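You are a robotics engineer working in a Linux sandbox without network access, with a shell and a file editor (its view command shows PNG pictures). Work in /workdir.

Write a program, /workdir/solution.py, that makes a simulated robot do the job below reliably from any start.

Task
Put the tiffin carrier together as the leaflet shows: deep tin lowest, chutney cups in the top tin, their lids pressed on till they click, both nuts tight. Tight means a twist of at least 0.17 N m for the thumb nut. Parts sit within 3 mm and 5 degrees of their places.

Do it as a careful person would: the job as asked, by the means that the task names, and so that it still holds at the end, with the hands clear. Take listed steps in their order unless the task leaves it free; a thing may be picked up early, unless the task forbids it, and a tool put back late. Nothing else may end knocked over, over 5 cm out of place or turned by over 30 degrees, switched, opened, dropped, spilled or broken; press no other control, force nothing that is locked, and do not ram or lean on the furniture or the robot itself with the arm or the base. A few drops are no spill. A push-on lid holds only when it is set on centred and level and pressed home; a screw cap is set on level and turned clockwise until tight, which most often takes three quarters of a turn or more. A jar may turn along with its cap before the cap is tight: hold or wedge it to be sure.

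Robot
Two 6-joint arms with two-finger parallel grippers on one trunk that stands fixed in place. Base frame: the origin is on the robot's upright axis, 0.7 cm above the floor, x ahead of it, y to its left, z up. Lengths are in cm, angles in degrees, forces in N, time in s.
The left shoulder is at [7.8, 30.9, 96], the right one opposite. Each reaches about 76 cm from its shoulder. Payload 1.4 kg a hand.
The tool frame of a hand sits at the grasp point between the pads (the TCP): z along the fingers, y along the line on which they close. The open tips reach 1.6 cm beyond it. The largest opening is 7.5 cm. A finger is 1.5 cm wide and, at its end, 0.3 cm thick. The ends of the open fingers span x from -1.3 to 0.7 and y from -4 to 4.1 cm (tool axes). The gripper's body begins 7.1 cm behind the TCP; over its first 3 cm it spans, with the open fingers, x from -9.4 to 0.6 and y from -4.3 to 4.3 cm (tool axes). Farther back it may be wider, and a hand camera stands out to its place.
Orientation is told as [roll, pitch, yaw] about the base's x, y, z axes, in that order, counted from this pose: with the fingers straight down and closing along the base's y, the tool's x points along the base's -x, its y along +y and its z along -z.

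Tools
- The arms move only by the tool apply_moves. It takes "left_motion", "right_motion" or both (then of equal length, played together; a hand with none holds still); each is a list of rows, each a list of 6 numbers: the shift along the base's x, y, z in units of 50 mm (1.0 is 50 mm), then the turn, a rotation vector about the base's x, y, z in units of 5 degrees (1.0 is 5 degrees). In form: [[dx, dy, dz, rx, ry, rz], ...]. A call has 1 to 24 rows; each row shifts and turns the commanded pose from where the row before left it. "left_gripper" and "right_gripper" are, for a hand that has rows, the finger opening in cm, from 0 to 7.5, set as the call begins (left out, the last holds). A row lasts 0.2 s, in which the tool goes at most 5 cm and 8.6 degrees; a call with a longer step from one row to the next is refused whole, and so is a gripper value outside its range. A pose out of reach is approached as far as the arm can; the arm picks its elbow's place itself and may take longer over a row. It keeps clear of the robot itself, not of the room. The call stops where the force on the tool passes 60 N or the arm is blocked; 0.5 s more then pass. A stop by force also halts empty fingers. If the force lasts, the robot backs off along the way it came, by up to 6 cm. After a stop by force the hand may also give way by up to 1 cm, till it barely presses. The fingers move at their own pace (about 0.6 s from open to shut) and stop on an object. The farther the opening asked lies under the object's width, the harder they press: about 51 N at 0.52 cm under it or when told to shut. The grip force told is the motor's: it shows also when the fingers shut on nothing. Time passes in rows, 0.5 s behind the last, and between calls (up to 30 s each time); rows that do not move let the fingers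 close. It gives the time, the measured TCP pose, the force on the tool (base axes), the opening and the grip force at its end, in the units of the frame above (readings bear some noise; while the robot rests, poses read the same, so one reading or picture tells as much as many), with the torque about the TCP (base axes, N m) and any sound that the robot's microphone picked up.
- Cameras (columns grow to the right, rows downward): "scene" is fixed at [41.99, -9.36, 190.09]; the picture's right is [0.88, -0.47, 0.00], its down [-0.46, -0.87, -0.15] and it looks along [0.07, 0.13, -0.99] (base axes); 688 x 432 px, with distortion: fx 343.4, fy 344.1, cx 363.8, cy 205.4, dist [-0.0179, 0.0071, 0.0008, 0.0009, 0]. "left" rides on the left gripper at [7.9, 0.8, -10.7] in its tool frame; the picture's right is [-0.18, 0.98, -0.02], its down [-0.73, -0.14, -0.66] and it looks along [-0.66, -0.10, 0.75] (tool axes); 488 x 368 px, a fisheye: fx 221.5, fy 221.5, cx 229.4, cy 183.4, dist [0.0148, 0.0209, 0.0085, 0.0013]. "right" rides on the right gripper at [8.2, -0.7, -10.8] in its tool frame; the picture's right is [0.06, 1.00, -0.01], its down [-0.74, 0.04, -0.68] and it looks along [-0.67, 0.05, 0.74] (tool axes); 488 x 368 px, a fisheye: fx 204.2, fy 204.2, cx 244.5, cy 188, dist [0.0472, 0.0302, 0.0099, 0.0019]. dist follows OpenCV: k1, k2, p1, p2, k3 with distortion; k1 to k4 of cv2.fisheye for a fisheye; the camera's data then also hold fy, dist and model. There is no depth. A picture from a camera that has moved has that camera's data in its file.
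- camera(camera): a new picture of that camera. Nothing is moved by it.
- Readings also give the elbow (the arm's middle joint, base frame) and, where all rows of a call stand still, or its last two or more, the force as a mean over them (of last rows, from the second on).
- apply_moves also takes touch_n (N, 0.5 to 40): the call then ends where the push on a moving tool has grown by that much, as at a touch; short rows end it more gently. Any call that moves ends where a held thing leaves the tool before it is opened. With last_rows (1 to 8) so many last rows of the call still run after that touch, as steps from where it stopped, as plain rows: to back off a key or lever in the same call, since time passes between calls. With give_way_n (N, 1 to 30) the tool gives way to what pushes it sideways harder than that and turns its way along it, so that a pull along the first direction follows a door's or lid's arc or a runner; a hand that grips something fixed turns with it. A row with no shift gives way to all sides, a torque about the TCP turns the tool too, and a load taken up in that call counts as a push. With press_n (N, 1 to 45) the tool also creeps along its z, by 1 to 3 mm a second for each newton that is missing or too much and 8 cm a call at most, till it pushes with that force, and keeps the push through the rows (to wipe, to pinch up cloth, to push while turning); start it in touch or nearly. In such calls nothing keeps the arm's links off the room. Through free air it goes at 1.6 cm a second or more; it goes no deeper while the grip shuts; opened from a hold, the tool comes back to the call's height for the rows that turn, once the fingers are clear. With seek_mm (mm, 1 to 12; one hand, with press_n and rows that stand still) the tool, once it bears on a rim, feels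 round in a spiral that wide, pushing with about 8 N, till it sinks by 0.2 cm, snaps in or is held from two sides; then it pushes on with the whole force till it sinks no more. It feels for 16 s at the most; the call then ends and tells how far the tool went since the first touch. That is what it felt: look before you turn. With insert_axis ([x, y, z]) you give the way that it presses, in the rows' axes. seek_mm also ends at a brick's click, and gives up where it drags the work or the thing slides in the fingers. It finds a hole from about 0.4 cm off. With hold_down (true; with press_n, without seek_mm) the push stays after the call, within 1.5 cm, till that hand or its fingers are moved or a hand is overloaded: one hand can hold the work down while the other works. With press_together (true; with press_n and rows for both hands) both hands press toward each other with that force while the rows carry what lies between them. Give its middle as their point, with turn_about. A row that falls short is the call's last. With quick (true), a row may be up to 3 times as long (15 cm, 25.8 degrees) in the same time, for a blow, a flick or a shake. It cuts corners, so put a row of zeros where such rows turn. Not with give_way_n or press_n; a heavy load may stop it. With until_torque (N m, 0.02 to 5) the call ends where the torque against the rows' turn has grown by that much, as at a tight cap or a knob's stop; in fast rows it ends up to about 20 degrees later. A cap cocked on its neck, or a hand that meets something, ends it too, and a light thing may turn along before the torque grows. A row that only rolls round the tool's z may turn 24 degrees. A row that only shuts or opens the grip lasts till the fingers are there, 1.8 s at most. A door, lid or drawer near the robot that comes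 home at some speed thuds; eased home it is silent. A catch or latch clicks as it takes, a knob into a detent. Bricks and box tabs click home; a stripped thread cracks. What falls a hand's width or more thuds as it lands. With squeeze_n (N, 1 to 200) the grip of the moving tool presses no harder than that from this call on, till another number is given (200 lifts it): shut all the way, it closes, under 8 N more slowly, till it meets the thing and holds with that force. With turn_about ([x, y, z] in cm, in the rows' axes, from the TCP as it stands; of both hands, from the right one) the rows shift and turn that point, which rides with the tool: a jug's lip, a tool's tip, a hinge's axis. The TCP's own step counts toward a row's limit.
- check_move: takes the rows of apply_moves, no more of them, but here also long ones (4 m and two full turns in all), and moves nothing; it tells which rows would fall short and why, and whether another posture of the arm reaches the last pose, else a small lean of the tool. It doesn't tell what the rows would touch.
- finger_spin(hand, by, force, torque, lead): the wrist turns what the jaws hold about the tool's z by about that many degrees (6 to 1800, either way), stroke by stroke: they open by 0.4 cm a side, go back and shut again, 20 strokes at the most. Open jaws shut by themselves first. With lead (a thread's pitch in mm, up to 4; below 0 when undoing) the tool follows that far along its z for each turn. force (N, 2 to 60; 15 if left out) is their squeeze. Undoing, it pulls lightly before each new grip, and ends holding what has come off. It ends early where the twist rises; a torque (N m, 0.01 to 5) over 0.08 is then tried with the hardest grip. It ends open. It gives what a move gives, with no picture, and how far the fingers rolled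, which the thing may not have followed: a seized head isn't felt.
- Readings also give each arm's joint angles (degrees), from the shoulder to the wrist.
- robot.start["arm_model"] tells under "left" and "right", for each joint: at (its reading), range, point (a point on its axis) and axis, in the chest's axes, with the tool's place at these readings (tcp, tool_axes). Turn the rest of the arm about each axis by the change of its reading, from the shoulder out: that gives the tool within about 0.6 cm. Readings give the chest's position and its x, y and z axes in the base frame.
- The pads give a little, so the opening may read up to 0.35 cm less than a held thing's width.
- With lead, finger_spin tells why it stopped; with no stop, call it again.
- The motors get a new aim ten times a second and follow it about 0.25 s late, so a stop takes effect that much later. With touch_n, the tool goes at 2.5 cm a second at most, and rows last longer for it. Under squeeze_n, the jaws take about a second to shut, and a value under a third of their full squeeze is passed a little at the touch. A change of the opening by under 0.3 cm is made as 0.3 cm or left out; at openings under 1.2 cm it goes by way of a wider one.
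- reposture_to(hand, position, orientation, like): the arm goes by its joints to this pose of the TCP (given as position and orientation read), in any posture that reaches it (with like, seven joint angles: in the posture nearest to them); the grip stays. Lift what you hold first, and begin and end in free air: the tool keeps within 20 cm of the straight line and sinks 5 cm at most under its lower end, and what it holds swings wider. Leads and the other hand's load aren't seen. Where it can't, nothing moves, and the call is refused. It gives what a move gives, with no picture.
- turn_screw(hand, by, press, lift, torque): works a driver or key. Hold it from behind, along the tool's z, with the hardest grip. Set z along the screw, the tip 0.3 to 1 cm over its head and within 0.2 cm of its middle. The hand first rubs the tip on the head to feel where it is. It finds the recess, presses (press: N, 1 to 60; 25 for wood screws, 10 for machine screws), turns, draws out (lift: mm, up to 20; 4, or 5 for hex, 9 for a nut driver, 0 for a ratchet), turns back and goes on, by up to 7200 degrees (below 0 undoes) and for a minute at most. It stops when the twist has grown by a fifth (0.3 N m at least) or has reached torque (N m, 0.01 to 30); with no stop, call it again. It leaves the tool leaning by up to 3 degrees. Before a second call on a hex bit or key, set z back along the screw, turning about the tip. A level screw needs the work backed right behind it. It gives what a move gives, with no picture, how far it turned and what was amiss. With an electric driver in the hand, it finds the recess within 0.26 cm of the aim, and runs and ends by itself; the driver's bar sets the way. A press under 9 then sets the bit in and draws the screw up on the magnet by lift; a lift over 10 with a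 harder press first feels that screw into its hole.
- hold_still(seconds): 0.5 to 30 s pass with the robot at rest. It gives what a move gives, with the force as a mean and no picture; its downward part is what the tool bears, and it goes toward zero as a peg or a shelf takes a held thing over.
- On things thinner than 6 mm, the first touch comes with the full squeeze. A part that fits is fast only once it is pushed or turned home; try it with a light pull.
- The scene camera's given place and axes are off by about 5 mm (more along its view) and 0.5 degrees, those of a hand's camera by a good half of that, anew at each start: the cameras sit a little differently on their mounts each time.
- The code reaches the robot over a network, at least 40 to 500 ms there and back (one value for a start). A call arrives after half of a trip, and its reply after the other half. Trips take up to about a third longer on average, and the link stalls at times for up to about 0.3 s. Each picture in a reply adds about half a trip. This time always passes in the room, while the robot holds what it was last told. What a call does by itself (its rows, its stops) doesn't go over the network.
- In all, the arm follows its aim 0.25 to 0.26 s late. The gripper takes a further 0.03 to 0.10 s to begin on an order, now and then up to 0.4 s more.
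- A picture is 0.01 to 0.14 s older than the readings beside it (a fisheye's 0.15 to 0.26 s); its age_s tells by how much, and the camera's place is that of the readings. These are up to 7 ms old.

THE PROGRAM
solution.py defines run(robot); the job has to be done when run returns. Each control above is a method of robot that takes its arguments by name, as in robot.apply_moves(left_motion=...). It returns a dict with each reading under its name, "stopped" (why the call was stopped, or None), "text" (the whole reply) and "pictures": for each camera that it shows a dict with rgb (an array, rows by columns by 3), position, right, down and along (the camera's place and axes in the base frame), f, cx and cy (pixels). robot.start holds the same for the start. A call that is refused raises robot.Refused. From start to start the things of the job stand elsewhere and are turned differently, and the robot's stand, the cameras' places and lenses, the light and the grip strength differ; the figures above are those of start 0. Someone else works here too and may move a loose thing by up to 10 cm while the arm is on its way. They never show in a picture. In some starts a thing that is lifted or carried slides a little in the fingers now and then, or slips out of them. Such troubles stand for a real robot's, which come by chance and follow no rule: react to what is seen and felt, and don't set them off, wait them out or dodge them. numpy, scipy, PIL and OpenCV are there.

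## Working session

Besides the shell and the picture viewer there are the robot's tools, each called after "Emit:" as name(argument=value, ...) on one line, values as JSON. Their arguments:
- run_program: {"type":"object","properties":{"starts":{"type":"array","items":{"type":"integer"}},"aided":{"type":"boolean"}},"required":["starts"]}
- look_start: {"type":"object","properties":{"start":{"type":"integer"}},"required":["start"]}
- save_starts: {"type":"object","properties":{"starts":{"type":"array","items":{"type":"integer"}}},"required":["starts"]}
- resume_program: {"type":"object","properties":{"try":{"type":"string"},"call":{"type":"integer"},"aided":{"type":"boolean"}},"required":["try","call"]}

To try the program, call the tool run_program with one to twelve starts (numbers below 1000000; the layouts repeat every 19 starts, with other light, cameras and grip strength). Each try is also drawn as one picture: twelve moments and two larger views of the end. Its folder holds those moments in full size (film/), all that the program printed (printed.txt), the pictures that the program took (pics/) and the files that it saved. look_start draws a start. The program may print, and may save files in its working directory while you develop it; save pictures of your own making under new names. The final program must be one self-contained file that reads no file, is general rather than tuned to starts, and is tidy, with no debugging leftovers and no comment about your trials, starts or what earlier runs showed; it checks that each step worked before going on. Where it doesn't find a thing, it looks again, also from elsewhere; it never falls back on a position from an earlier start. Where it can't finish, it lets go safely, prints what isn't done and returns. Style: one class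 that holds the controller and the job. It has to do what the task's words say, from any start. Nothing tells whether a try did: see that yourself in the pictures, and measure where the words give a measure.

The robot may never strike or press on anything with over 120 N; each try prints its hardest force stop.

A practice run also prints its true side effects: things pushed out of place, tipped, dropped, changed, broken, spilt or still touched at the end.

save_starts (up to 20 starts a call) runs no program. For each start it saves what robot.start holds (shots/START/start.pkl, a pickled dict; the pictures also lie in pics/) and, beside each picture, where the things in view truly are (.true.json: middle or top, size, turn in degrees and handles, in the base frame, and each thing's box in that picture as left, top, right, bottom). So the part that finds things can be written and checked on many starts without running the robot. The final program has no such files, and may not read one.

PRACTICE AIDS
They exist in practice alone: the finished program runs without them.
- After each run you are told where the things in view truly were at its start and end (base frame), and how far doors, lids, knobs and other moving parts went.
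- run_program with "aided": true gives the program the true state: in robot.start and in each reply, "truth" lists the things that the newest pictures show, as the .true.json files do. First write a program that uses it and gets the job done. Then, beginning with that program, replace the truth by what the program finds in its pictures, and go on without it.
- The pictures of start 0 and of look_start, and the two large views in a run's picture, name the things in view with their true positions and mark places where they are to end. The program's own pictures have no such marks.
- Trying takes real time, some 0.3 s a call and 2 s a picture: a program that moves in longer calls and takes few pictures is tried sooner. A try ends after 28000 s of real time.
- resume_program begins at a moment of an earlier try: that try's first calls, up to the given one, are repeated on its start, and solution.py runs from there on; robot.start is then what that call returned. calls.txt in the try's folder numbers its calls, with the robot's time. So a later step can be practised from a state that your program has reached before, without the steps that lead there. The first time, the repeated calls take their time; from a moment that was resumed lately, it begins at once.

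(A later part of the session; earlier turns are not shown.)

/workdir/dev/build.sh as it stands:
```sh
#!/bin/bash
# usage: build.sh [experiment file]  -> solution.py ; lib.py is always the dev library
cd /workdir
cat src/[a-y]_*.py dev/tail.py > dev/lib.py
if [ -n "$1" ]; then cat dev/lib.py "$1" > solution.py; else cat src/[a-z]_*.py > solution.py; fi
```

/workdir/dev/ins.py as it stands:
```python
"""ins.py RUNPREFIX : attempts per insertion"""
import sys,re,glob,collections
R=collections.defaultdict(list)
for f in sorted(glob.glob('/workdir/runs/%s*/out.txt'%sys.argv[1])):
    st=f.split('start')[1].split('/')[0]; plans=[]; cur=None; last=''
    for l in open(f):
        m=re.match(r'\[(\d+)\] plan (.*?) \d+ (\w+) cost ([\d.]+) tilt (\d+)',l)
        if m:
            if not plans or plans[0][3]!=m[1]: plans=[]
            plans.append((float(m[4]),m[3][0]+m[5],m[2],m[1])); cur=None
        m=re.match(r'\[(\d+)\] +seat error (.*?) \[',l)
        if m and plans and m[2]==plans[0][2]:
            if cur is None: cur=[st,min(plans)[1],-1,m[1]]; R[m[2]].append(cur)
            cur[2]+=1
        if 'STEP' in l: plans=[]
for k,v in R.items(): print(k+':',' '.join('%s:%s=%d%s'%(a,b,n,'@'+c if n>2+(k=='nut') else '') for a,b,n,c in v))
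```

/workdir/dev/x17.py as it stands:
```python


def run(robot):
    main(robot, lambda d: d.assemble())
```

```bash
cd /workdir && cat src/g_survey.py; bash dev/build.sh dev/x17.py; cp dev/lib.py dev/libs/lib030.py; python -c "import solution"; df -h /workdir | tail -1; du -sh runs cases
```

```text
    # ------------------------------------------------------------ finding the parts

    def mask_parts(self, view):
        """Marks where a picture shows neither the robot nor a part that is known."""
        to_camera, covered = inverse(self.locate_camera(view)[0]), np.zeros(view.lit.shape, np.uint8)
        for part in self.parts:
            frame = to_camera @ self.where(part)
            for piece in SKINS[part.kind]:
                cover(view, covered, carry(frame, self.scale * piece))
        view.bare = view.lit & np.isinf(view.depth) & (cv2.dilate(covered, np.ones((5, 5))) == 0)

    def lay_flat(self, view, z):
        """A picture laid onto a level plane, and for each cell how sharply and surely it shows there."""
        camera, slope = self.locate_camera(view)
        points = carry(inverse(camera), GRID + z * UP).astype(np.float32)
        pixels = project(view, points)
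        sure = view.arm is None
        if view.arm and self.parts:
            frame, frame_slope = self.locate(self.parts[0])
            slope = adjoint(inverse(frame))[:2] @ (slope - frame_slope)
            sure = 1 / (1 + np.trace(slope @ self.covariance @ slope.T) / 0.6 ** 2) ** 2
        seen = lookup(view.bare, pixels) & (points[..., 2] > 0)
        return sample(view.smooth, pixels), sure * seen * (view.focal[0] / norm(points)) ** 2

    def map_ground(self, views):
        """Tells the boards from the bare table by their redder colour, and finds the table's front edge."""
        offsets = (GRID - self.where(self.frame)[:3, 3]) * [1, 1, 0]
        middle, sums = norm((offsets - [4, 0, 0]) * [2, 1, 0]) < 38, 0
        for view in views:
            self.mask_parts(view)
            flat, weight = self.lay_flat(view, self.table + BOARD / 2)
            red = (flat[..., 0] - flat[..., 1]) / (flat[..., 0] + flat[..., 1] + 20)
            if np.count_nonzero(weight[middle]) > 0.3 * middle.sum():
                low, high = np.percentile(red[middle & (weight > 0)], [20, 93])
                sums = sums + np.dstack([weight * np.clip(4 * (red - low) / (high - low + 0.01) - 2, -1, 1), weight])
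        sums = sums + 0.02 * cv2.GaussianBlur(sums, (0, 0), 10)
        self.wood = sums[..., 0] / (sums[..., 1] + 1e-4)
        bare = (cv2.dilate(self.wood, np.ones((3, 3))) < -0.5) & (norm(offsets) < 45)
        patches = cv2.connectedComponents(bare.astype(np.uint8))[1]
        ways = heading(np.arange(-30, 30, 0.5))
        edges = np.percentile(offsets[patches == np.bincount(patches[bare]).argmax()][::5] @ ways.T, 0.3, axis=0)
        self.inland = offsets @ ways[edges.argmax()] - edges.max()

    def hints(self, part, views, count=8):
        """Places where the pictures hint at a part, the likeliest first."""
        shown = max((each for each in self.family(part) if each is part or each.kind in TINS + ('tiffin lid',)),
                    key=lambda each: self.where(each)[2, 3])
        edges, votes, weights, places = bundle(hallmark(shown.kind)), 0, 5, []
        edges.points *= self.scale
        height = edges.points[0, 2] + (shown is not part) * shown.local[2, 3]
        for view in views:
            self.mask_parts(view)
            flat, weight = self.lay_flat(view, self.table + BOARD / 2 + height)
            score = likeness(flat, edges, range(0, 180, 12) if part.kind == 'handle' else [0])
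            if part.kind == 'handle':  # its bar is dark
                light = flat.sum(-1) + 1
                score = score * (1.1 - cv2.GaussianBlur(light, (0, 0), 1.5) / cv2.blur(light, (25, 25)))
            votes, weights = votes + weight * cv2.dilate(score, np.ones((3, 3))), weights + weight
        score = cv2.GaussianBlur(votes / weights, (0, 0), 1) * (self.inland > -1)
        score *= np.min([norm((GRID - arm.foot)[..., :2]) for arm in self.arms], 0) < REACH
        for _ in range(count):
            place = GRID[np.unravel_index(score.argmax(), score.shape)]
            places.append(place + (self.table + BOARD / 2) * UP)
            score[norm(GRID - place) < 2 + RADIUS[part.kind] / 2] = 0
        return places

    def by_sharpness(self, views, place):
        """The pictures that show a place most sharply, and the other ones."""
        def sharpness(view):
            points = carry(inverse(self.locate_camera(view)[0]), place + 3 * heading(np.arange(0, 360, 45)))
            return np.mean(lookup(view.bare, project(view, points)) * view.focal[0] / norm(points))

        views = sorted(views, key=sharpness, reverse=True)
        count = 2 + sum(sharpness(view) > 0.6 * sharpness(views[0]) for view in views[2:4])
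        return views[:count], views[count:]

    def colour(self, part, points, views):
        """The shares of red, green and blue at these points of a part."""
        colours = [np.ones(3)]
        for view in views:
            frame = inverse(self.locate_camera(view)[0]) @ self.where(part)
            pixels = project(view, carry(frame, self.scale * points))
            seen = lookup(view.bare, pixels) & ~hidden(points, inverse(frame)[:3, 3] / self.scale, SOLIDS[part.kind])
            colours += list(lookup(view.smooth, pixels[seen]) + 8)
        return np.mean(colours / np.sum(colours, 1)[:, None], 0)

    def seats_greenness(self, tin, views):
        """How much greener a tin is where the rings for the cups should be than right across from there."""
        rings = np.vstack([arc(seat + SEAT.top * UP, (SEAT.inner + SEAT.outer) / 2, 0.3)[0] for seat in seat_places()])
        return (self.colour(tin, rings, views) - self.colour(tin, rings * [-1, -1, 1], views))[1]

    def oddness(self, part, views):
        """How much a part's place and colour speak against it: lids are orange, cups steel and nuts brass."""
        lowest = carry(self.where(part), self.scale * np.vstack(SKINS[part.kind]))[:, 2].min()
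        leeway = 0.7 if self.frame in self.parts and part is not self.frame else 2.5
        red, green, blue = self.colour(part, arc(HEIGHT[part.kind] * UP, 0.6 * RADIUS[part.kind], 0.3)[0], views)
        tint = {'cup lid': red - green - 0.07, 'cup': green - red + 0.07, 'nut': 2 * green - blue - red - 0.05}.get(part.kind, 0)
        if part.kind == 'top tin':
            tint = 12 * (self.seats_greenness(part, views) - 0.008)
        taken = any(norm(gap(self.where(part), self.where(other))[:3]) < 1.5
                    for other in self.parts if other.parent is None and other is not part)
        return taken + 2 * max(0, -tint) + 0.4 * max(0, abs(lowest - self.table - BOARD / 2) - leeway)

    def try_at(self, part, place, views):
        """Fits a part at a place, however it is turned or leans there, and rates the fit."""
        family, (sharp, blurred) = self.family(part), self.by_sharpness(views, place)
        if RADIUS[part.kind] > 5:
            guesses = [(level(place, yaw), spreads(1.0, 0.8, 0.15 if part is self.frame else 2, 9), 1)
                       for yaw in range(0, 360 if len(family) > 3 else 180, 20)]
        else:
            guesses = [(level(place), spreads(0.5, 0.5, lean, 0), 1 - lean / 250) for lean in (2, 12)]
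            if part.kind == 'nut':
                guesses += [(pose(place + UP, turn(40 * DEG * heading(side))) @ pose(-UP), spreads(0.5, 0.5, 12, 0), 0.9)
                            for side in range(0, 360, 45)]
        before, fits = self.snapshot(), []
        for frame, deviations, favour in guesses:
            self.put(part, None, frame, deviations)
            fits.append((favour * self.study(sharp, family, ROUGH)[0], part.local, deviations))
            self.restore(before)
        self.put(part, None, *max(fits, key=lambda each: each[0])[1:])
        if part.kind == 'top tin' and self.seats_greenness(part, sharp) < 0:
            part.local = part.local @ level([0, 0, 0], 180)
        share = self.study(sharp, family, ROUGH)[0]
        self.study(blurred, family, ROUGH)
        return share - self.oddness(part, sharp)

    def discover(self, part, views):
        """Looks in the pictures for a part whose place is not known."""
        places = self.hints(part, views)
        self.parts += self.family(part)
        before, best, best_rating = self.snapshot(), None, 0.4
        for place in places:
            self.restore(before)
            rating = self.try_at(part, place, views)
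            if rating > best_rating:
                best, best_rating = self.snapshot(), rating
            if rating > 0.62:
                break
        self.restore(best or before)
        if best is None:
            self.forget(part)
        else:
            self.table = self.where(self.frame)[2, 3] if self.frame in self.parts else self.where(part)[2, 3] - BOARD

    def discover_all(self, views):
        """Finds the frame, with the help of other large parts if need be, and then the rest."""
        for part in 2 * self.kit[:3]:
            if self.frame not in self.parts and part not in self.parts and part.parent is None:
                self.discover(part, views)
        if self.frame in self.parts:
            if not self.wood.any():
                self.map_ground(views)
            for part in self.kit:
                if part not in self.parts:
                    self.discover(part, views)
            self.study(views, self.parts)

    def overlook(self, arm, x, y, azimuth, tilt, height=24):
        tools = [self.within_reach(arm, hand_pose([x, y, self.table + height + rise], azimuth, tilt)) for rise in (0, 2, 4, 6)]
        obstacles = self.obstacles()
        self.travel(arm, max(tools, key=lambda tool: -1 if tool is None else self.clearance(carry(tool, self.body(arm)), obstacles)))
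        return self.take_picture(arm)

    def survey(self):
        """Looks over the whole table, from above and from several places of each hand, until every part is found."""
        before, known = self.snapshot(), self.parts
        for aside, height in ((0, 24), (5, 22), (-5, 22)):
            self.clear_hands()
            views = [self.take_picture()]
            for arm in self.arms:
                side = -arm.mirror
                views += [self.overlook(arm, x + aside, side * (y + aside), side * azimuth, tilt, height)
                          for x, y, azimuth, tilt in OUTLOOKS]
                self.park(arm)
            self.restore(before)
            self.parts = list(known)
            for view in views[1:]:
                self.fit_fingers(view)
            for part in known:
                if part.parent is None and not self.follow(part, views, SLID if part is self.frame else STIRRED[:2]):
                    self.forget(part)
            self.discover_all(views)
            for part in self.kit:
                if part not in self.parts and part.seat is not None and self.frame in self.parts:
                    self.put(part, self.frame, part.seat, STIRRED[1])  # it is not on the table, so look on the carrier
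                    self.parts.append(part)
            if len(self.parts) == len(self.kit):
                self.map_ground(views)
                return
        raise Trouble('not found: ' + ', '.join(part.kind for part in self.kit if part not in self.parts))

    def find_again(self, part, arm):
        """Looks for a part around the place where it was, and then everywhere."""
        place = self.where(part)[:3, 3]
        radial = bearing(place - arm.foot)
        self.set_fingers(arm, 7.5)
        views = [self.overlook(arm, *(place - 7 * heading(radial + 3 * aside))[:2], radial + aside, 20) for aside in (-20, 20)]
        self.park(arm)
        views.append(self.take_picture())
        self.forget(part)
        self.study(views, self.parts)
        self.discover_all(views)
        if part not in self.parts:
            self.survey()
/dev/vda        252G  6.6G   75G   9% /
2.5G	runs
2.3G	cases
```

Emit:
run_program(starts=[63,65,67,68,70,73,74,75,57], aided=true)

```text
start 63: the program ran to its end; ended at 3501 s after 2471 calls; force stops 0; side effects: none; picture: runs/030_start63/film.png
truly, at the start (base frame, cm): tiffin frame middle [57.0, 7.8, 80.9], turned -92.0 degrees; deep tiffin tin middle [45.2, 31.8, 76.6], turned -17.0 degrees; shallow tiffin tin middle [40.6, 52.4, 75.8], turned 11.0 degrees; top tiffin tin middle [61.6, 28.8, 76.3], turned -49.0 degrees; tiffin lid middle [66.2, 51.4, 75.1], turned -157.0 degrees; tiffin handle middle [63.4, -15.7, 76.3], turned 74.0 degrees; chutney cup middle [46.3, 9.1, 74.6], turned 10.0 degrees; chutney cup middle [45.4, -32.4, 74.6], turned -170.0 degrees; chutney cup middle [40.0, 11.5, 74.6], turned 175.0 degrees; cup lid middle [49.8, -6.7, 74.4], turned 42.0 degrees; cup lid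 middle [49.3, -14.6, 74.4], turned 43.0 degrees; cup lid middle [42.1, -8.7, 74.4], turned -129.0 degrees; thumb nut middle [55.7, -31.2, 73.8], turned 72.0 degrees; thumb nut middle [59.3, -5.7, 74.6], turned 113.0 degrees; cup board middle [54.0, -13.9, 73.5], turned -89.0 degrees; tin board middle [54.2, 37.4, 73.5], turned -94.0 degrees
truly, at the end (base frame, cm): tiffin frame middle [49.1, 5.8, 80.9], turned -110.0 degrees; deep tiffin tin middle [49.2, 5.8, 76.8], turned -110.0 degrees; shallow tiffin tin middle [49.2, 5.9, 80.9], turned -110.0 degrees; top tiffin tin middle [49.2, 5.9, 84.8], turned -110.0 degrees; tiffin lid middle [49.2, 5.7, 87.9], turned 70.0 degrees; tiffin handle middle [49.2, 5.7, 89.9], turned 70.0 degrees; thumb nut middle [51.4, 12.1, 88.5], turned 145.0 degrees; thumb nut middle [46.8, -0.5, 88.4], turned -47.0 degrees; tin board middle [54.2, 37.4, 73.5], turned -94.0 degrees
truly, parts that move: brown carton back bottom flap turns from 90 (shut) to 0 (open) degrees: 0 at the start, 0 to 0 on the way, 0 at the end
 hand can hold the carrier
[2470] STEP 18 empty_hands [] t=3493
[2471] CHECKPOINT 18
Not done: tightening the right nut
[2471] real 6302 s, cpu 231 s

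start 65: the program ran to its end; ended at 2737 s after 2062 calls; force stops 0; side effects: none; picture: runs/030_start65/film.png
truly, at the start (base frame, cm): tiffin frame middle [55.0, -2.3, 81.1], turned -114.0 degrees; deep tiffin tin middle [49.6, 17.6, 76.7], turned -176.0 degrees; shallow tiffin tin middle [48.6, 34.7, 75.8], turned 44.0 degrees; top tiffin tin middle [64.7, 16.1, 76.4], turned -54.0 degrees; tiffin lid middle [68.2, 32.2, 75.1], turned -17.0 degrees; tiffin handle middle [57.4, -27.3, 76.4], turned 96.0 degrees; chutney cup middle [42.6, -11.0, 75.4], turned 28.0 degrees; chutney cup middle [42.8, -5.5, 74.7], turned 159.0 degrees; chutney cup middle [41.6, -30.7, 75.4], turned 33.0 degrees; cup lid middle [52.6, -14.8, 74.3], turned 53.0 degrees; cup lid middle [47.3, -24.6, 74.3], turned -103.0 degrees; cup lid middle [44.2, 3.1, 73.6], turned 151.0 degrees; thumb nut middle [33.8, -16.5, 73.8], turned -163.0 degrees; thumb nut middle [35.9, -35.6, 73.8], turned 108.0 degrees; cup board middle [49.0, -22.7, 73.5], turned -102.0 degrees; tin board middle [57.9, 25.5, 73.5], turned -99.0 degrees
truly, at the end (base frame, cm): tiffin frame middle [44.9, -0.3, 81.1], turned -89.0 degrees; deep tiffin tin middle [44.9, -0.2, 76.9], turned 91.0 degrees; shallow tiffin tin middle [44.9, -0.2, 81.2], turned -89.0 degrees; top tiffin tin middle [44.9, -0.4, 85.2], turned -88.0 degrees; tiffin lid middle [44.9, -0.4, 88.5], turned -89.0 degrees; tiffin handle middle [45.0, -0.4, 90.5], turned 92.0 degrees; thumb nut middle [44.7, 6.6, 89.2], turned 143.0 degrees; thumb nut middle [45.1, -7.2, 88.9], turned 172.0 degrees
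truly, parts that move: brown carton back bottom flap turns from 90 (shut) to 0 (open) degrees: 0 at the start, 0 to 0 on the way, 0 at the end; brown carton back wall turns from 90 (shut) to 0 (open) degrees: 178 at the start, 178 to 178 on the way, 178 at the end
r
[2061] STEP 17 empty_hands [] t=2730
[2062] CHECKPOINT 17
Not done: tightening the left nut, tightening the right nut
[2062] real 4608 s, cpu 206 s

start 67: the program ran to its end; ended at 2449 s after 2037 calls; force stops 0; side effects: none; picture: runs/030_start67/film.png
truly, at the start (base frame, cm): tiffin frame middle [55.7, -0.4, 81.6], turned -103.0 degrees; deep tiffin tin middle [44.7, 32.2, 77.4], turned -3.0 degrees; shallow tiffin tin middle [42.6, 18.3, 76.5], turned 150.0 degrees; top tiffin tin middle [60.2, 18.3, 77.1], turned -45.0 degrees; tiffin lid middle [60.1, 34.5, 75.9], turned 144.0 degrees; tiffin handle middle [62.8, -26.8, 77.1], turned 88.0 degrees; chutney cup middle [44.0, -34.9, 76.2], turned -105.0 degrees; chutney cup middle [41.6, 4.8, 75.4], turned 60.0 degrees; chutney cup middle [37.8, -30.8, 75.4], turned 80.0 degrees; cup lid middle [53.0, -14.8, 75.1], turned -52.0 degrees; cup lid middle [51.0, -26.6, 75.1], turned 67.0 degrees; cup lid middle [41.3, -7.3, 74.3], turned -71.0 degrees; thumb nut middle [56.8, -39.1, 74.6], turned 124.0 degrees; thumb nut middle [64.4, -7.7, 74.6], turned 17.0 degrees; cup board middle [53.5, -24.0, 74.3], turned -87.0 degrees; tin board middle [52.8, 25.7, 74.3], turned -90.0 degrees
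truly, at the end (base frame, cm): tiffin frame middle [44.9, -3.5, 81.6], turned -93.0 degrees; deep tiffin tin middle [44.9, -3.5, 77.5], turned -94.0 degrees; shallow tiffin tin middle [44.8, -3.5, 81.7], turned 87.0 degrees; top tiffin tin middle [44.8, -3.5, 85.6], turned -93.0 degrees; tiffin lid middle [44.9, -3.6, 88.6], turned 87.0 degrees; tiffin handle middle [44.8, -3.5, 90.6], turned 87.0 degrees; thumb nut middle [45.3, 3.1, 89.2], turned -162.0 degrees; thumb nut middle [44.5, -10.1, 89.1], turned -31.0 degrees
truly, parts that move: brown carton back wall turns from 90 (shut) to 0 (open) degrees: 178 at the start, 178 to 178 on the way, 178 at the end
r
[2036] STEP 17 empty_hands [] t=2442
[2037] CHECKPOINT 17
Not done: tightening the left nut, tightening the right nut
[2037] real 3810 s, cpu 201 s

start 68: the program ran to its end; ended at 2390 s after 1997 calls; force stops 0; side effects: none; picture: runs/030_start68/film.png
truly, at the start (base frame, cm): tiffin frame middle [55.4, -2.3, 81.6], turned -117.0 degrees; deep tiffin tin middle [53.9, 32.3, 77.1], turned -3.0 degrees; shallow tiffin tin middle [70.0, 30.8, 76.3], turned 26.0 degrees; top tiffin tin middle [68.4, 14.7, 76.8], turned -54.0 degrees; tiffin lid middle [52.2, 18.7, 75.6], turned -178.0 degrees; tiffin handle middle [63.0, -21.4, 76.8], turned 74.0 degrees; chutney cup middle [43.3, 2.8, 75.0], turned -55.0 degrees; chutney cup middle [45.1, -4.6, 75.0], turned -69.0 degrees; chutney cup middle [37.7, -26.8, 75.4], turned -66.0 degrees; cup lid middle [51.1, -14.9, 74.7], turned 102.0 degrees; cup lid middle [49.6, -23.9, 74.7], turned -101.0 degrees; cup lid middle [43.9, -40.4, 73.9], turned -152.0 degrees; thumb nut middle [44.0, -22.8, 75.0], turned 15.0 degrees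; thumb nut middle [54.2, -40.8, 74.1], turned -103.0 degrees; cup board middle [53.6, -24.2, 73.9], turned -99.0 degrees
truly, at the end (base frame, cm): tiffin frame middle [46.9, -3.0, 81.6], turned -107.0 degrees; deep tiffin tin middle [46.9, -3.1, 77.3], turned -107.0 degrees; shallow tiffin tin middle [46.8, -3.1, 81.7], turned 73.0 degrees; top tiffin tin middle [46.9, -3.1, 85.8], turned -107.0 degrees; tiffin lid middle [47.0, -3.0, 89.1], turned 73.0 degrees; tiffin handle middle [47.0, -3.1, 91.2], turned 73.0 degrees; thumb nut middle [44.8, -9.8, 89.6], turned -62.0 degrees; thumb nut middle [49.0, 3.7, 89.8], turned 103.0 degrees
7.] 
[1991] CHECKPOINT 17
[1991] STEP 18 empty_hands [] t=2375
[1997] CHECKPOINT 18
The tiffin carrier is put together.
[1997] real 4676 s, cpu 177 s

start 70: the program ran to its end; ended at 2569 s after 2205 calls; force stops 0; side effects: none; picture: runs/030_start70/film.png
truly, at the start (base frame, cm): tiffin frame middle [50.9, 2.0, 81.1], turned -92.0 degrees; deep tiffin tin middle [49.5, 23.1, 76.8], turned -158.0 degrees; shallow tiffin tin middle [51.6, 35.8, 76.0], turned 17.0 degrees; top tiffin tin middle [63.8, 18.1, 76.6], turned -57.0 degrees; tiffin lid middle [66.8, 32.4, 75.3], turned -57.0 degrees; tiffin handle middle [57.5, -26.0, 76.6], turned 75.0 degrees; chutney cup middle [37.4, -27.4, 75.7], turned 13.0 degrees; chutney cup middle [42.2, -15.5, 75.7], turned -97.0 degrees; chutney cup middle [40.7, -4.0, 74.8], turned 127.0 degrees; cup lid middle [50.9, -15.3, 74.6], turned 121.0 degrees; cup lid middle [46.7, -19.9, 74.6], turned 155.0 degrees; cup lid middle [37.4, -37.6, 73.8], turned 3.0 degrees; thumb nut middle [43.5, 9.5, 74.0], turned -65.0 degrees; thumb nut middle [35.8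, -15.7, 74.9], turned -151.0 degrees; cup board middle [47.4, -22.3, 73.8], turned -102.0 degrees; tin board middle [58.2, 26.8, 73.7], turned -102.0 degrees
truly, at the end (base frame, cm): tiffin frame middle [46.6, -2.1, 81.1], turned -108.0 degrees; deep tiffin tin middle [46.6, -2.1, 77.0], turned 72.0 degrees; shallow tiffin tin middle [46.5, -2.1, 81.2], turned -108.0 degrees; top tiffin tin middle [46.6, -2.1, 85.2], turned -108.0 degrees; tiffin lid middle [46.7, -2.0, 88.3], turned -107.0 degrees; tiffin handle middle [46.6, -1.9, 90.3], turned 72.0 degrees; thumb nut middle [44.5, -8.5, 88.8], turned 46.0 degrees; thumb nut middle [48.6, 4.4, 88.8], turned 44.0 degrees
truly, parts that move: brown carton back wall turns from 90 (shut) to 0 (open) degrees: 178 at the start, 178 to 178 on the way, 178 at the end; brown carton back bottom flap turns from 90 (shut) to 0 (open) degrees: 0 at the start, 0 to 0 on the way, 0 at the end
 hand can hold the carrier
[2204] STEP 18 empty_hands [] t=2561
[2205] CHECKPOINT 18
Not done: tightening the right nut
[2205] real 5052 s, cpu 217 s

start 73: the program ran to its end; ended at 2358 s after 1838 calls; force stops 0; side effects: none; picture: runs/030_start73/film.png
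truly, at the start (base frame, cm): tiffin frame middle [52.1, 15.7, 81.1], turned -86.0 degrees; deep tiffin tin middle [42.9, 33.0, 76.7], turned -147.0 degrees; shallow tiffin tin middle [41.0, 56.4, 75.8], turned -31.0 degrees; top tiffin tin middle [58.1, 35.9, 76.4], turned -40.0 degrees; tiffin lid middle [60.2, 60.0, 74.9], turned -170.0 degrees; tiffin handle middle [61.6, -5.3, 76.3], turned 106.0 degrees; chutney cup middle [49.6, -15.2, 75.4], turned 4.0 degrees; chutney cup middle [54.7, -25.6, 74.6], turned 161.0 degrees; chutney cup middle [40.2, -5.0, 75.4], turned 47.0 degrees; cup lid middle [54.9, 2.9, 74.3], turned -158.0 degrees; cup lid middle [49.2, -6.4, 74.3], turned 147.0 degrees; cup lid middle [38.1, 10.5, 73.5], turned -148.0 degrees; thumb nut middle [46.9, -21.2, 73.8], turned -3.0 degrees; thumb nut middle [63.6, -17.8, 73.8], turned -157.0 degrees; tin board middle [49.6, 43.0, 73.5], turned -85.0 degrees; cup board middle [53.7, -5.9, 73.5], turned -85.0 degrees
truly, at the end (base frame, cm): tiffin frame middle [43.7, 12.3, 81.1], turned -75.0 degrees; tiffin lid middle [43.7, 12.2, 88.4], turned 104.0 degrees; tiffin handle middle [44.8, 12.7, 90.5], turned 116.0 degrees; thumb nut middle [41.9, 19.0, 89.2], turned -22.0 degrees; thumb nut middle [42.4, 5.3, 73.8], turned 110.0 degrees; tin board middle [50.3, 42.5, 73.5], turned -85.0 degrees
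truly, parts that move: brown carton back bottom flap turns from 90 (shut) to 0 (open) degrees: 0 at the start, 0 to 0 on the way, 0 at the end
EP 16 empty_hands [] t=2349
[1838] CHECKPOINT 16
Not done: right nut, tightening the left nut, tightening the right nut
[1838] real 3004 s, cpu 195 s

start 74: the program ran to its end; ended at 3165 s after 2245 calls; force stops 0; side effects: none; picture: runs/030_start74/film.png
truly, at the start (base frame, cm): tiffin frame middle [60.0, 0.5, 82.4], turned -79.0 degrees; deep tiffin tin middle [44.5, 20.0, 78.2], turned 14.0 degrees; shallow tiffin tin middle [44.8, 35.5, 77.4], turned 178.0 degrees; top tiffin tin middle [62.9, 18.8, 78.0], turned -44.0 degrees; tiffin lid middle [60.6, 35.1, 76.7], turned 133.0 degrees; tiffin handle middle [63.3, -19.9, 77.8], turned 75.0 degrees; chutney cup middle [48.9, -15.0, 76.9], turned -99.0 degrees; chutney cup middle [39.3, -23.6, 76.2], turned -19.0 degrees; chutney cup middle [45.3, -34.3, 76.2], turned -58.0 degrees; cup lid middle [41.4, -3.7, 75.1], turned 61.0 degrees; cup lid middle [54.6, -22.3, 75.8], turned -58.0 degrees; cup lid middle [43.8, -11.5, 75.6], turned 132.0 degrees; thumb nut middle [50.9, -43.6, 75.3], turned -174.0 degrees; thumb nut middle [58.2, -12.9, 76.1], turned 9.0 degrees; cup board middle [55.7, -21.6, 75.1], turned -88.0 degrees; tin board middle [54.6, 26.7, 75.1], turned -89.0 degrees
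truly, at the end (base frame, cm): tiffin frame middle [47.3, -2.3, 82.4], turned -97.0 degrees; deep tiffin tin middle [47.3, -2.3, 78.3], turned -97.0 degrees; shallow tiffin tin middle [47.3, -2.3, 82.5], turned 83.0 degrees; top tiffin tin middle [47.3, -2.2, 86.4], turned -97.0 degrees; tiffin lid middle [47.3, -2.3, 89.5], turned 83.0 degrees; tiffin handle middle [47.3, -2.4, 91.5], turned 83.0 degrees; thumb nut middle [48.1, 4.3, 90.2], turned -147.0 degrees; thumb nut middle [46.5, -9.0, 90.5], turned 58.0 degrees
truly, parts that move: brown carton back bottom flap turns from 90 (shut) to 0 (open) degrees: 0 at the start, 0 to 0 on the way, 0 at the end; brown carton back wall turns from 90 (shut) to 0 (open) degrees: 178 at the start, 178 to 178 on the way, 178 at the end
EP 16 empty_hands [] t=3160
[2245] CHECKPOINT 16
Not done: right nut, tightening the left nut, tightening the right nut
[2245] real 4040 s, cpu 209 s

start 75: the program ran to its end; ended at 3370 s after 2627 calls; force stops 0; side effects: none; picture: runs/030_start75/film.png
truly, at the start (base frame, cm): tiffin frame middle [51.6, 7.5, 81.6], turned -89.0 degrees; deep tiffin tin middle [45.1, 25.4, 77.1], turned 123.0 degrees; shallow tiffin tin middle [47.5, 41.2, 76.2], turned 171.0 degrees; top tiffin tin middle [61.9, 24.2, 76.8], turned -54.0 degrees; tiffin lid middle [62.3, 40.9, 75.5], turned 120.0 degrees; tiffin handle middle [55.9, -19.5, 76.8], turned 71.0 degrees; chutney cup middle [31.4, -22.9, 75.6], turned 3.0 degrees; chutney cup middle [32.4, -31.2, 75.0], turned -120.0 degrees; chutney cup middle [45.3, -33.5, 75.0], turned -50.0 degrees; cup lid middle [49.2, -10.2, 74.7], turned -145.0 degrees; cup lid middle [44.1, -15.6, 74.7], turned 38.0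 degrees; cup lid middle [34.4, -11.9, 74.7], turned 144.0 degrees; thumb nut middle [34.1, 2.0, 74.1], turned 144.0 degrees; thumb nut middle [71.6, -21.5, 74.1], turned -14.0 degrees; cup board middle [46.5, -15.1, 73.9], turned -100.0 degrees; tin board middle [55.5, 32.9, 73.9], turned -99.0 degrees
truly, at the end (base frame, cm): tiffin frame middle [43.9, 5.5, 81.6], turned -86.0 degrees; deep tiffin tin middle [43.9, 5.5, 77.3], turned 94.0 degrees; shallow tiffin tin middle [43.9, 5.5, 81.7], turned 94.0 degrees; top tiffin tin middle [43.9, 5.4, 85.8], turned -86.0 degrees; tiffin lid middle [43.9, 5.5, 89.0], turned 94.0 degrees; tiffin handle middle [49.4, 8.6, 91.1], turned 147.0 degrees; thumb nut middle [43.4, 12.5, 89.6], turned 167.0 degrees; thumb nut middle [44.4, -1.5, 89.2], turned 173.0 degrees
2.] 
[2621] CHECKPOINT 17
[2621] STEP 18 empty_hands [] t=3356
[2627] CHECKPOINT 18
The tiffin carrier is put together.
[2627] real 6633 s, cpu 296 s

start 57: the program ran to its end; ended at 3083 s after 2178 calls; force stops 0; side effects: none; picture: runs/030_start57/film.png
truly, at the start (base frame, cm): tiffin frame middle [59.6, -3.3, 81.5], turned -103.0 degrees; deep tiffin tin middle [52.1, 32.5, 76.9], turned -72.0 degrees; shallow tiffin tin middle [53.6, 17.7, 76.1], turned -2.0 degrees; top tiffin tin middle [69.4, 14.1, 76.7], turned -49.0 degrees; tiffin lid middle [71.3, 32.0, 75.4], turned 124.0 degrees; tiffin handle middle [66.0, -29.2, 76.6], turned 89.0 degrees; chutney cup middle [48.9, -29.3, 75.7], turned 32.0 degrees; chutney cup middle [41.0, -32.8, 74.9], turned 67.0 degrees; chutney cup middle [48.3, -3.1, 74.9], turned -180.0 degrees; cup lid middle [50.8, -18.8, 74.6], turned 63.0 degrees; cup lid middle [55.4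, -27.7, 74.6], turned -107.0 degrees; cup lid middle [50.3, -35.1, 74.6], turned 90.0 degrees; thumb nut middle [42.4, -10.8, 74.0], turned -60.0 degrees; thumb nut middle [54.2, -43.8, 74.0], turned -149.0 degrees; cup board middle [57.9, -26.2, 73.7], turned -94.0 degrees
truly, at the end (base frame, cm): tiffin frame middle [50.6, -3.1, 81.5], turned -96.0 degrees; deep tiffin tin middle [50.6, -3.0, 77.2], turned -96.0 degrees; shallow tiffin tin middle [50.7, -3.0, 81.6], turned -96.0 degrees; top tiffin tin middle [50.7, -2.9, 85.7], turned -96.0 degrees; tiffin lid middle [50.7, -3.2, 88.9], turned 84.0 degrees; tiffin handle middle [50.6, -3.0, 91.0], turned 84.0 degrees; thumb nut middle [49.9, -10.1, 89.4], turned -88.0 degrees; thumb nut middle [51.4, 3.9, 89.6], turned -65.0 degrees
truly, parts that move: brown carton back wall turns from 90 (shut) to 0 (open) degrees: 178 at the start, 178 to 178 on the way, 178 at the end
.4] 
[2171] CHECKPOINT 17
[2171] STEP 18 empty_hands [] t=3063
[2178] CHECKPOINT 18
The tiffin carrier is put together.
[2178] real 5220 s, cpu 200 s
```

```bash
cd /workdir; for s in 63 65 67 68 70 73 74 75 57; do echo == $s; grep -E 'Setback|!!|FIND|LUGS|Error|Not done' runs/030_start$s/out.txt | cut -c1-170 | uniq -c | head -30; done; cd dev; python ins.py 030
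```

```text
== 63
      1 [102] FIND AGAIN cup
      1 Setback: the deep tin does not sit right
      1 [932]  !! None heard: snap
      1 [1039]  !! None heard: snap
      1 [1139]  !! None heard: snap
      8 Setback: no hand can hold the carrier
      1 Not done: tightening the right nut
== 65
      1 [840]  !! None heard: snap
      1 [949]  !! None heard: snap
      1 [1060]  !! None heard: snap
      6 Setback: no hand can hold the carrier
      1 Not done: tightening the left nut, tightening the right nut
== 67
      1 [781]  !! None heard: snap
      1 [885]  !! None heard: snap
      1 [992]  !! None heard: snap
      1 [1215]  !! None heard: thud
      1 Setback: the nut is not to be seen on the carrier
      7 Setback: no hand can hold the carrier
      1 Not done: tightening the left nut, tightening the right nut
== 68
      1 [838]  !! None heard: snap
      1 [927]  !! None heard: snap
      1 [1022]  !! None heard: snap
== 70
      1 [812]  !! None heard: snap
      1 [917]  !! None heard: snap
      1 [1021]  !! None heard: snap
      7 Setback: no hand can hold the carrier
      1 Not done: tightening the right nut
== 73
      1 [746]  !! None heard: snap
      1 [842]  !! None heard: snap
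      1 [977]  !! None heard: snap
      1 [1516]  !! None heard: thud
      1 Setback: the nut does not sit right
      1 Setback: the nut is not to be seen on the carrier
      1 Setback: the fingers missed the nut
      3 Setback: the fingers do not get down around the nut
      1 Not done: right nut, tightening the left nut, tightening the right nut
== 74
      1 [901]  !! None heard: snap
      1 Setback: the cup lid does not go into its place
      1 [1380]  !! None heard: snap
      1 [1534]  !! None heard: snap
      6 Setback: no hand can hold the carrier
      1 Not done: right nut, tightening the left nut, tightening the right nut
== 75
      1 [824]  !! None heard: snap
      1 [1008]  !! None heard: snap
      1 [1140]  !! None heard: snap
      1 Setback: no hand can hold the carrier
      1 Setback: the nut is not to be seen on the carrier
      2 Setback: there is no room to turn a nut
== 57
      1 [412]  !! stopped in row 4 (left hand): the held thing left the tool; the commanded pose is now the measured one stopped in row 4 (left hand): the held thing left the too
      1 Setback: stopped in row 4 (left hand): the held thing left the tool; the commanded pose is now the measured one
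      1 [841]  !! None heard: snap
      1 [944]  !! None heard: snap
      1 [1047]  !! None heard: snap
      1 [1231]  !! stopped in row 6 (right hand): the held thing left the tool; the commanded pose is now the measured one stopped in row 6 (right hand): the held thing left the 
      1 Setback: stopped in row 6 (right hand): the held thing left the tool; the commanded pose is now the measured one
      1 Setback: no hand can hold the carrier
deep tin: 57:l37=2 63:l10=4@300 63:l10=2 65:l10=2 67:l25=2 68:l30=2 70:l18=2 73:l10=2 74:l25=2 75:l10=2
shallow tin: 57:l30=2 63:l0=2 65:l10=2 67:l18=2 68:l54=2 70:l0=2 73:l10=2 74:l18=2 75:l10=2
top tin: 57:l43=2 63:l18=2 65:l30=2 67:l25=2 68:l43=2 70:l25=2 73:l0=2 74:l25=3@536 75:l0=2
cup: 57:r18=2 57:r37=2 57:r54=2 63:r25=2 63:r37=2 63:r54=2 65:r10=2 65:r37=2 65:l43=2 67:r10=2 67:r37=2 67:l43=2 68:r18=2 68:r37=2 68:l43=2 70:r10=2 70:r37=2 70:l43=2 73:l0=2 73:r43=2 73:l43=2 74:r18=2 74:r37=2 74:l43=2 75:r18=2 75:l18=2 75:l49=2
cup lid: 57:r18=2 57:r30=2 57:r49=2 63:l18=2 63:r37=2 63:l37=2 65:r25=2 65:r37=2 65:r25=2 67:r10=2 67:r37=2 67:r0=2 68:r18=2 68:r30=2 68:l54=2 70:r10=2 70:r37=2 70:r18=2 73:l18=2 73:l25=2 73:l30=3@913 74:r18=2 74:r30=7@993 74:r30=2 74:l37=2 75:l18=2 75:r30=4@896 75:l37=3@1075
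tiffin lid: 57:l49=2 63:l43=2 65:l37=2 67:l25=2 68:l30=2 70:l37=2 73:l37=2 74:l25=2 75:l30=2
handle: 57:r41=2 63:r41=2 65:r41=2 67:r41=2 68:r44=2 70:r30=2 73:r41=2 74:r41=2 75:r30=2
nut: 57:r37=4@1329 57:r25=4@1574 63:r43=4@1360 63:r30=4@1576 65:l25=4@1281 65:r18=5@1494 67:r25=0 67:l43=6@1317 67:r37=5@1578 68:r43=4@1245 68:r25=4@1491 70:l25=4@1243 70:r18=4@1449 73:l43=4@1195 73:r30=7@1398 74:r37=4@1752 74:r30=13@2010 75:l25=4@1350 75:r43=4@1554
```

```bash
cd /workdir; for s in 65 67 70; do echo == $s; awk '/STEP 14/{p=1} p' runs/030_start$s/out.txt | grep -E 'STEP|Setback|square|frame +true|stroke' | cut -c1-175 | awk '!/stroke/ || 1' | head -50; done
```

```text
== 65
[1216] STEP 14 start_nut ['left', 4.0] t=1428
[1281] frame       true [44.6, 0.1, 81.1] -90.0 0 err [-0.76 -0.11 -0.43] yaw -1.1 tilt 0.3
[1288] frame       true [44.6, 0.1, 81.1] -90.0 0 err [-0.77 -0.08 -0.43] yaw -1.0 tilt 0.3
[1288] frame       true [44.6, 0.1, 81.1] -90.0 0 err [-0.77 -0.08 -0.43] yaw -1.0 tilt 0.3
[1321] frame       true [44.6, 0.1, 81.1] -90.0 0 err [-0.75 -0.04 -0.43] yaw -0.9 tilt 0.3
[1321] frame       true [44.6, 0.1, 81.1] -90.0 0 err [-0.75 -0.04 -0.43] yaw -0.9 tilt 0.3
[1411]   square up
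[1411] frame       true [44.6, 0.1, 81.1] -90.0 0 err [-0.79  0.   -0.43] yaw -0.7 tilt 0.3
[1418] STEP 15 start_nut ['right', inf] t=1769
[1494] frame       true [44.6, 0.1, 81.1] -90.0 0 err [-0.73  0.03 -0.43] yaw -0.7 tilt 0.2
[1527] frame       true [44.5, -0.1, 81.1] -91.0 0 err [-0.77  0.09 -0.43] yaw -0.8 tilt 0.2
[1534] frame       true [44.5, -0.1, 81.1] -91.0 0 err [-0.75  0.11 -0.43] yaw -0.7 tilt 0.2
[1534] frame       true [44.5, -0.1, 81.1] -91.0 0 err [-0.75  0.11 -0.43] yaw -0.7 tilt 0.2
[1561] frame       true [44.5, -0.1, 81.1] -92.0 0 err [-0.76  0.09 -0.43] yaw 0.1 tilt 0.2
[1561] frame       true [44.5, -0.1, 81.1] -92.0 0 err [-0.76  0.09 -0.43] yaw 0.1 tilt 0.2
[1682]   stroke 4.22 42 [0.04 0.04 0.01 0.1  0.07 0.05 0.06 0.03 0.01 0.   0.07 0.04 0.02 0.06] w 2.37
[1704]   stroke 4.57 42 [0.07 0.08 0.02 0.01 0.07 0.03 0.07 0.03 0.04 0.06 0.07 0.05 0.07 0.02] w 2.3
[1727]   stroke 4.92 42 [ 0.07  0.07  0.02  0.03 -0.06  0.01  0.03  0.05  0.06  0.07  0.03  0.06  0.03  0.09] w 2.3
[1750]   stroke 5.27 42 [0.08 0.01 0.03 0.06 0.08 0.02 0.07 0.02 0.04 0.05 0.02 0.06 0.05 0.04] w 2.35
[1774]   stroke 5.62 42 [0.07 0.01 0.07 0.04 0.08 0.04 0.06 0.1  0.04 0.03 0.07 0.06 0.02 0.04] w 2.37
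[1802]   stroke 5.97 42 [0.02 0.05 0.04 0.04 0.04 0.06 0.08 0.03 0.1  0.06 0.04 0.04 0.07 0.02] w 2.35
[1825]   stroke 6.32 42 [ 0.06  0.03  0.06  0.04  0.07  0.02  0.04  0.03 -0.01  0.05  0.02  0.01 -0.    0.07] w 2.3
[1847]   stroke 6.67 42 [ 0.01  0.1   0.02  0.02  0.09  0.02 -0.01  0.05  0.07  0.    0.04  0.07  0.04  0.06] w 2.32
[1872]   stroke 7.02 35 [0.08 0.09 0.08 0.05 0.1  0.16 0.11 0.24 0.15 0.27 0.3  0.21 0.26 0.3  0.28 0.26 0.28] w 2.37
[1879]   square up
[1879] frame       true [44.9, -0.3, 81.1] -89.0 0 err [-0.77  0.05 -0.42] yaw -0.2 tilt 0.2
[1886] STEP 16 tighten_nut ['left'] t=2477
Setback: no hand can hold the carrier
Setback: no hand can hold the carrier
Setback: no hand can hold the carrier
Setback: no hand can hold the carrier
Setback: no hand can hold the carrier
Setback: no hand can hold the carrier
[2061] STEP 17 empty_hands [] t=2730
== 67
[1143] STEP 14 start_nut ['left', 4.0] t=1203
[1212] frame       true [44.8, -3.5, 81.6] -94.0 0 err [ 0.09  0.58 -0.4 ] yaw 1.1 tilt 0.1
Setback: the nut is not to be seen on the carrier
[1317] frame       true [44.8, -3.5, 81.6] -94.0 0 err [ 0.05  0.53 -0.42] yaw 1.0 tilt 0.1
[1324] frame       true [44.8, -3.5, 81.6] -94.0 0 err [ 0.02  0.53 -0.43] yaw 0.9 tilt 0.1
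[1324] frame       true [44.8, -3.5, 81.6] -94.0 0 err [ 0.02  0.53 -0.43] yaw 0.9 tilt 0.1
Setback: no hand can hold the carrier
[1364] frame       true [44.8, -3.5, 81.6] -94.0 0 err [ 0.01  0.55 -0.44] yaw 0.7 tilt 0.1
[1364] frame       true [44.8, -3.5, 81.6] -94.0 0 err [ 0.01  0.55 -0.44] yaw 0.7 tilt 0.1
[1390] frame       true [44.8, -3.5, 81.6] -94.0 0 err [-0.07  0.54 -0.44] yaw 0.5 tilt 0.1
[1390] frame       true [44.8, -3.5, 81.6] -94.0 0 err [-0.07  0.54 -0.44] yaw 0.5 tilt 0.1
[1498]   square up
[1498] frame       true [44.8, -3.4, 81.6] -94.0 0 err [-0.03  0.51 -0.45] yaw 0.8 tilt 0.1
[1505] STEP 15 start_nut ['right', inf] t=1714
[1578] frame       true [44.8, -3.4, 81.6] -93.0 0 err [-0.04  0.48 -0.45] yaw -0.6 tilt 0.1
[1607] frame       true [44.8, -3.5, 81.6] -93.0 0 err [-0.04  0.56 -0.45] yaw -0.4 tilt 0.1
[1614] frame       true [44.8, -3.5, 81.6] -93.0 0 err [-0.    0.55 -0.45] yaw -0.4 tilt 0.1
[1614] frame       true [44.8, -3.5, 81.6] -93.0 0 err [-0.    0.55 -0.45] yaw -0.4 tilt 0.1
[1646] frame       true [44.8, -3.5, 81.6] -93.0 0 err [-0.11  0.56 -0.45] yaw 0.7 tilt 0.1
[1646] frame       true [44.8, -3.5, 81.6] -93.0 0 err [-0.11  0.56 -0.45] yaw 0.7 tilt 0.1
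[1782]   stroke 4.20 36 [0.06 0.04 0.07 0.05 0.06 0.08 0.05 0.02 0.06 0.05 0.07 0.04] w 2.3
[1803]   stroke 4.50 36 [ 0.05  0.04  0.04  0.08  0.07  0.08 -0.01  0.05  0.08 -0.02  0.05  0.06] w 2.22
[1825]   stroke 4.80 36 [0.02 0.04 0.06 0.11 0.04 0.08 0.11 0.08 0.07 0.05 0.07 0.06] w 2.28
[1847]   stroke 5.10 22 [0.1  0.12 0.13 0.13 0.21 0.21 0.24 0.36 0.28 0.28 0.3  0.3 ] w 2.28
[1854]   square up
[1854] frame       true [44.9, -3.5, 81.6] -93.0 0 err [-0.03  0.64 -0.45] yaw 0.2 tilt 0.1
[1861] STEP 16 tighten_nut ['left'] t=2222
Setback: no hand can hold the carrier
Setback: no hand can hold the carrier
Setback: no hand can hold the carrier
Setback: no hand can hold the carrier
Setback: no hand can hold the carrier
Setback: no hand can hold the carrier
[2036] STEP 17 empty_hands [] t=2442
== 70
[1177] STEP 14 start_nut ['left', 4.0] t=1184
[1243] frame       true [44.0, -1.2, 81.1] -95.0 0 err [-0.14  0.38  0.2 ] yaw 0.5 tilt 0.1
[1250] frame       true [44.0, -1.2, 81.1] -95.0 0 err [-0.17  0.38  0.2 ] yaw 0.6 tilt 0.1
[1250] frame       true [44.0, -1.2, 81.1] -95.0 0 err [-0.17  0.38  0.2 ] yaw 0.6 tilt 0.1
[1283] frame       true [44.0, -1.2, 81.1] -95.0 0 err [-0.25  0.44  0.2 ] yaw 0.1 tilt 0.1
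[1283] frame       true [44.0, -1.2, 81.1] -95.0 0 err [-0.25  0.44  0.2 ] yaw 0.1 tilt 0.1
[1379]   square up
[1379] frame       true [44.0, -1.1, 81.1] -95.0 0 err [-0.29  0.43  0.2 ] yaw 0.7 tilt 0.1
[1386] STEP 15 start_nut ['right', inf] t=1495
[1449] frame       true [44.0, -1.2, 81.1] -95.0 0 err [-0.29  0.45  0.2 ] yaw 0.7 tilt 0.1
[1456] frame       true [44.0, -1.2, 81.1] -95.0 0 err [-0.28  0.44  0.2 ] yaw 0.6 tilt 0.1
[1456] frame       true [44.0, -1.2, 81.1] -95.0 0 err [-0.28  0.44  0.2 ] yaw 0.6 tilt 0.1
[1485] frame       true [44.0, -1.2, 81.1] -95.0 0 err [-0.31  0.44  0.2 ] yaw 0.5 tilt 0.1
[1485] frame       true [44.0, -1.2, 81.1] -95.0 0 err [-0.31  0.44  0.2 ] yaw 0.5 tilt 0.1
[1598]   stroke 4.03 39 [0.02 0.06 0.09 0.03 0.06 0.09 0.04 0.09 0.   0.12 0.08 0.05 0.09] w 2.32
[1618]   stroke 4.36 39 [0.11 0.04 0.13 0.07 0.04 0.06 0.12 0.09 0.07 0.12 0.02 0.1  0.02] w 2.3
[1639]   stroke 4.68 39 [0.03 0.02 0.01 0.09 0.09 0.08 0.04 0.06 0.08 0.05 0.05 0.08 0.03] w 2.27
[1662]   stroke 5.01 39 [0.05 0.09 0.05 0.05 0.11 0.08 0.09 0.15 0.02 0.12 0.09 0.05 0.04] w 2.27
[1683]   stroke 5.33 39 [0.03 0.04 0.06 0.14 0.   0.11 0.04 0.08 0.07 0.04 0.06 0.12 0.03] w 2.3
[1704]   stroke 5.66 39 [0.04 0.04 0.06 0.09 0.06 0.05 0.07 0.05 0.08 0.09 0.09 0.05 0.06] w 2.32
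[1725]   stroke 5.98 39 [0.04 0.07 0.04 0.06 0.1  0.05 0.05 0.05 0.01 0.12 0.05 0.05 0.1 ] w 2.32
[1750]   stroke 6.31 44 [0.07 0.05 0.07 0.05 0.04 0.08 0.11 0.08 0.2  0.13 0.1  0.16 0.14 0.22 0.18 0.26 0.26 0.21] w 2.35
[1764]   stroke 6.68 7 [0.32 0.32 0.28 0.28 0.32] w 2.27
[1773]   square up
[1773] frame       true [43.9, -1.4, 81.1] -94.0 0 err [-0.2   0.36  0.2 ] yaw -1.8 tilt 0.1
[1780] STEP 16 tighten_nut ['left'] t=2033
Setback: no hand can hold the carrier
[1846] frame       true [43.8, -1.4, 81.1] -94.0 0 err [-0.21  0.46  0.2 ] yaw 0.2 tilt 0.1
[1846] frame       true [43.8, -1.4, 81.1] -94.0 0 err [-0.21  0.46  0.2 ] yaw 0.2 tilt 0.1
[1868]   stroke 4.20 36 [0.1  0.07 0.03 0.06 0.12 0.04 0.08 0.01 0.04 0.06 0.02 0.05] w 2.3
[1886]   stroke 4.50 36 [ 0.05  0.08  0.13  0.09  0.02  0.12  0.06  0.06  0.05  0.02  0.05 -0.06] w 2.35
[1904]   stroke 4.80 36 [0.04 0.05 0.06 0.07 0.03 0.02 0.07 0.07 0.07 0.08 0.11 0.08] w 2.3
[1922]   stroke 5.10 36 [ 0.02  0.12  0.06  0.09  0.08  0.15  0.   -0.08  0.09  0.11  0.05  0.04] w 2.35
[1940]   stroke 5.40 36 [0.06 0.07 0.07 0.11 0.03 0.06 0.02 0.02 0.06 0.1  0.07 0.1 ] w 2.32
[1966]   stroke 5.70 34 [0.05 0.11 0.09 0.09 0.09 0.19 0.07 0.24 0.21 0.11 0.05 0.25 0.16 0.07] w 2.27
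[1990]   stroke 5.98 36 [0.08 0.05 0.08 0.12 0.11 0.09 0.13 0.11 0.09 0.17 0.13 0.08] w 2.35
[2012]   stroke 6.28 20 [0.1  0.12 0.22 0.25 0.18 0.17 0.17 0.26 0.6  0.52] w 2.13
[2022]   square up
[2022] frame       true [46.6, -2.0, 81.2] -108.0 0 err [-1.02  0.84  0.1 ] yaw -5.5 tilt 0.1
[2029] STEP 17 tighten_nut ['right'] t=2336
Setback: no hand can hold the carrier
Setback: no hand can hold the carrier
Setback: no hand can hold the carrier
Setback: no hand can hold the carrier
Setback: no hand can hold the carrier
Setback: no hand can hold the carrier
[2204] STEP 18 empty_hands [] t=2561
```

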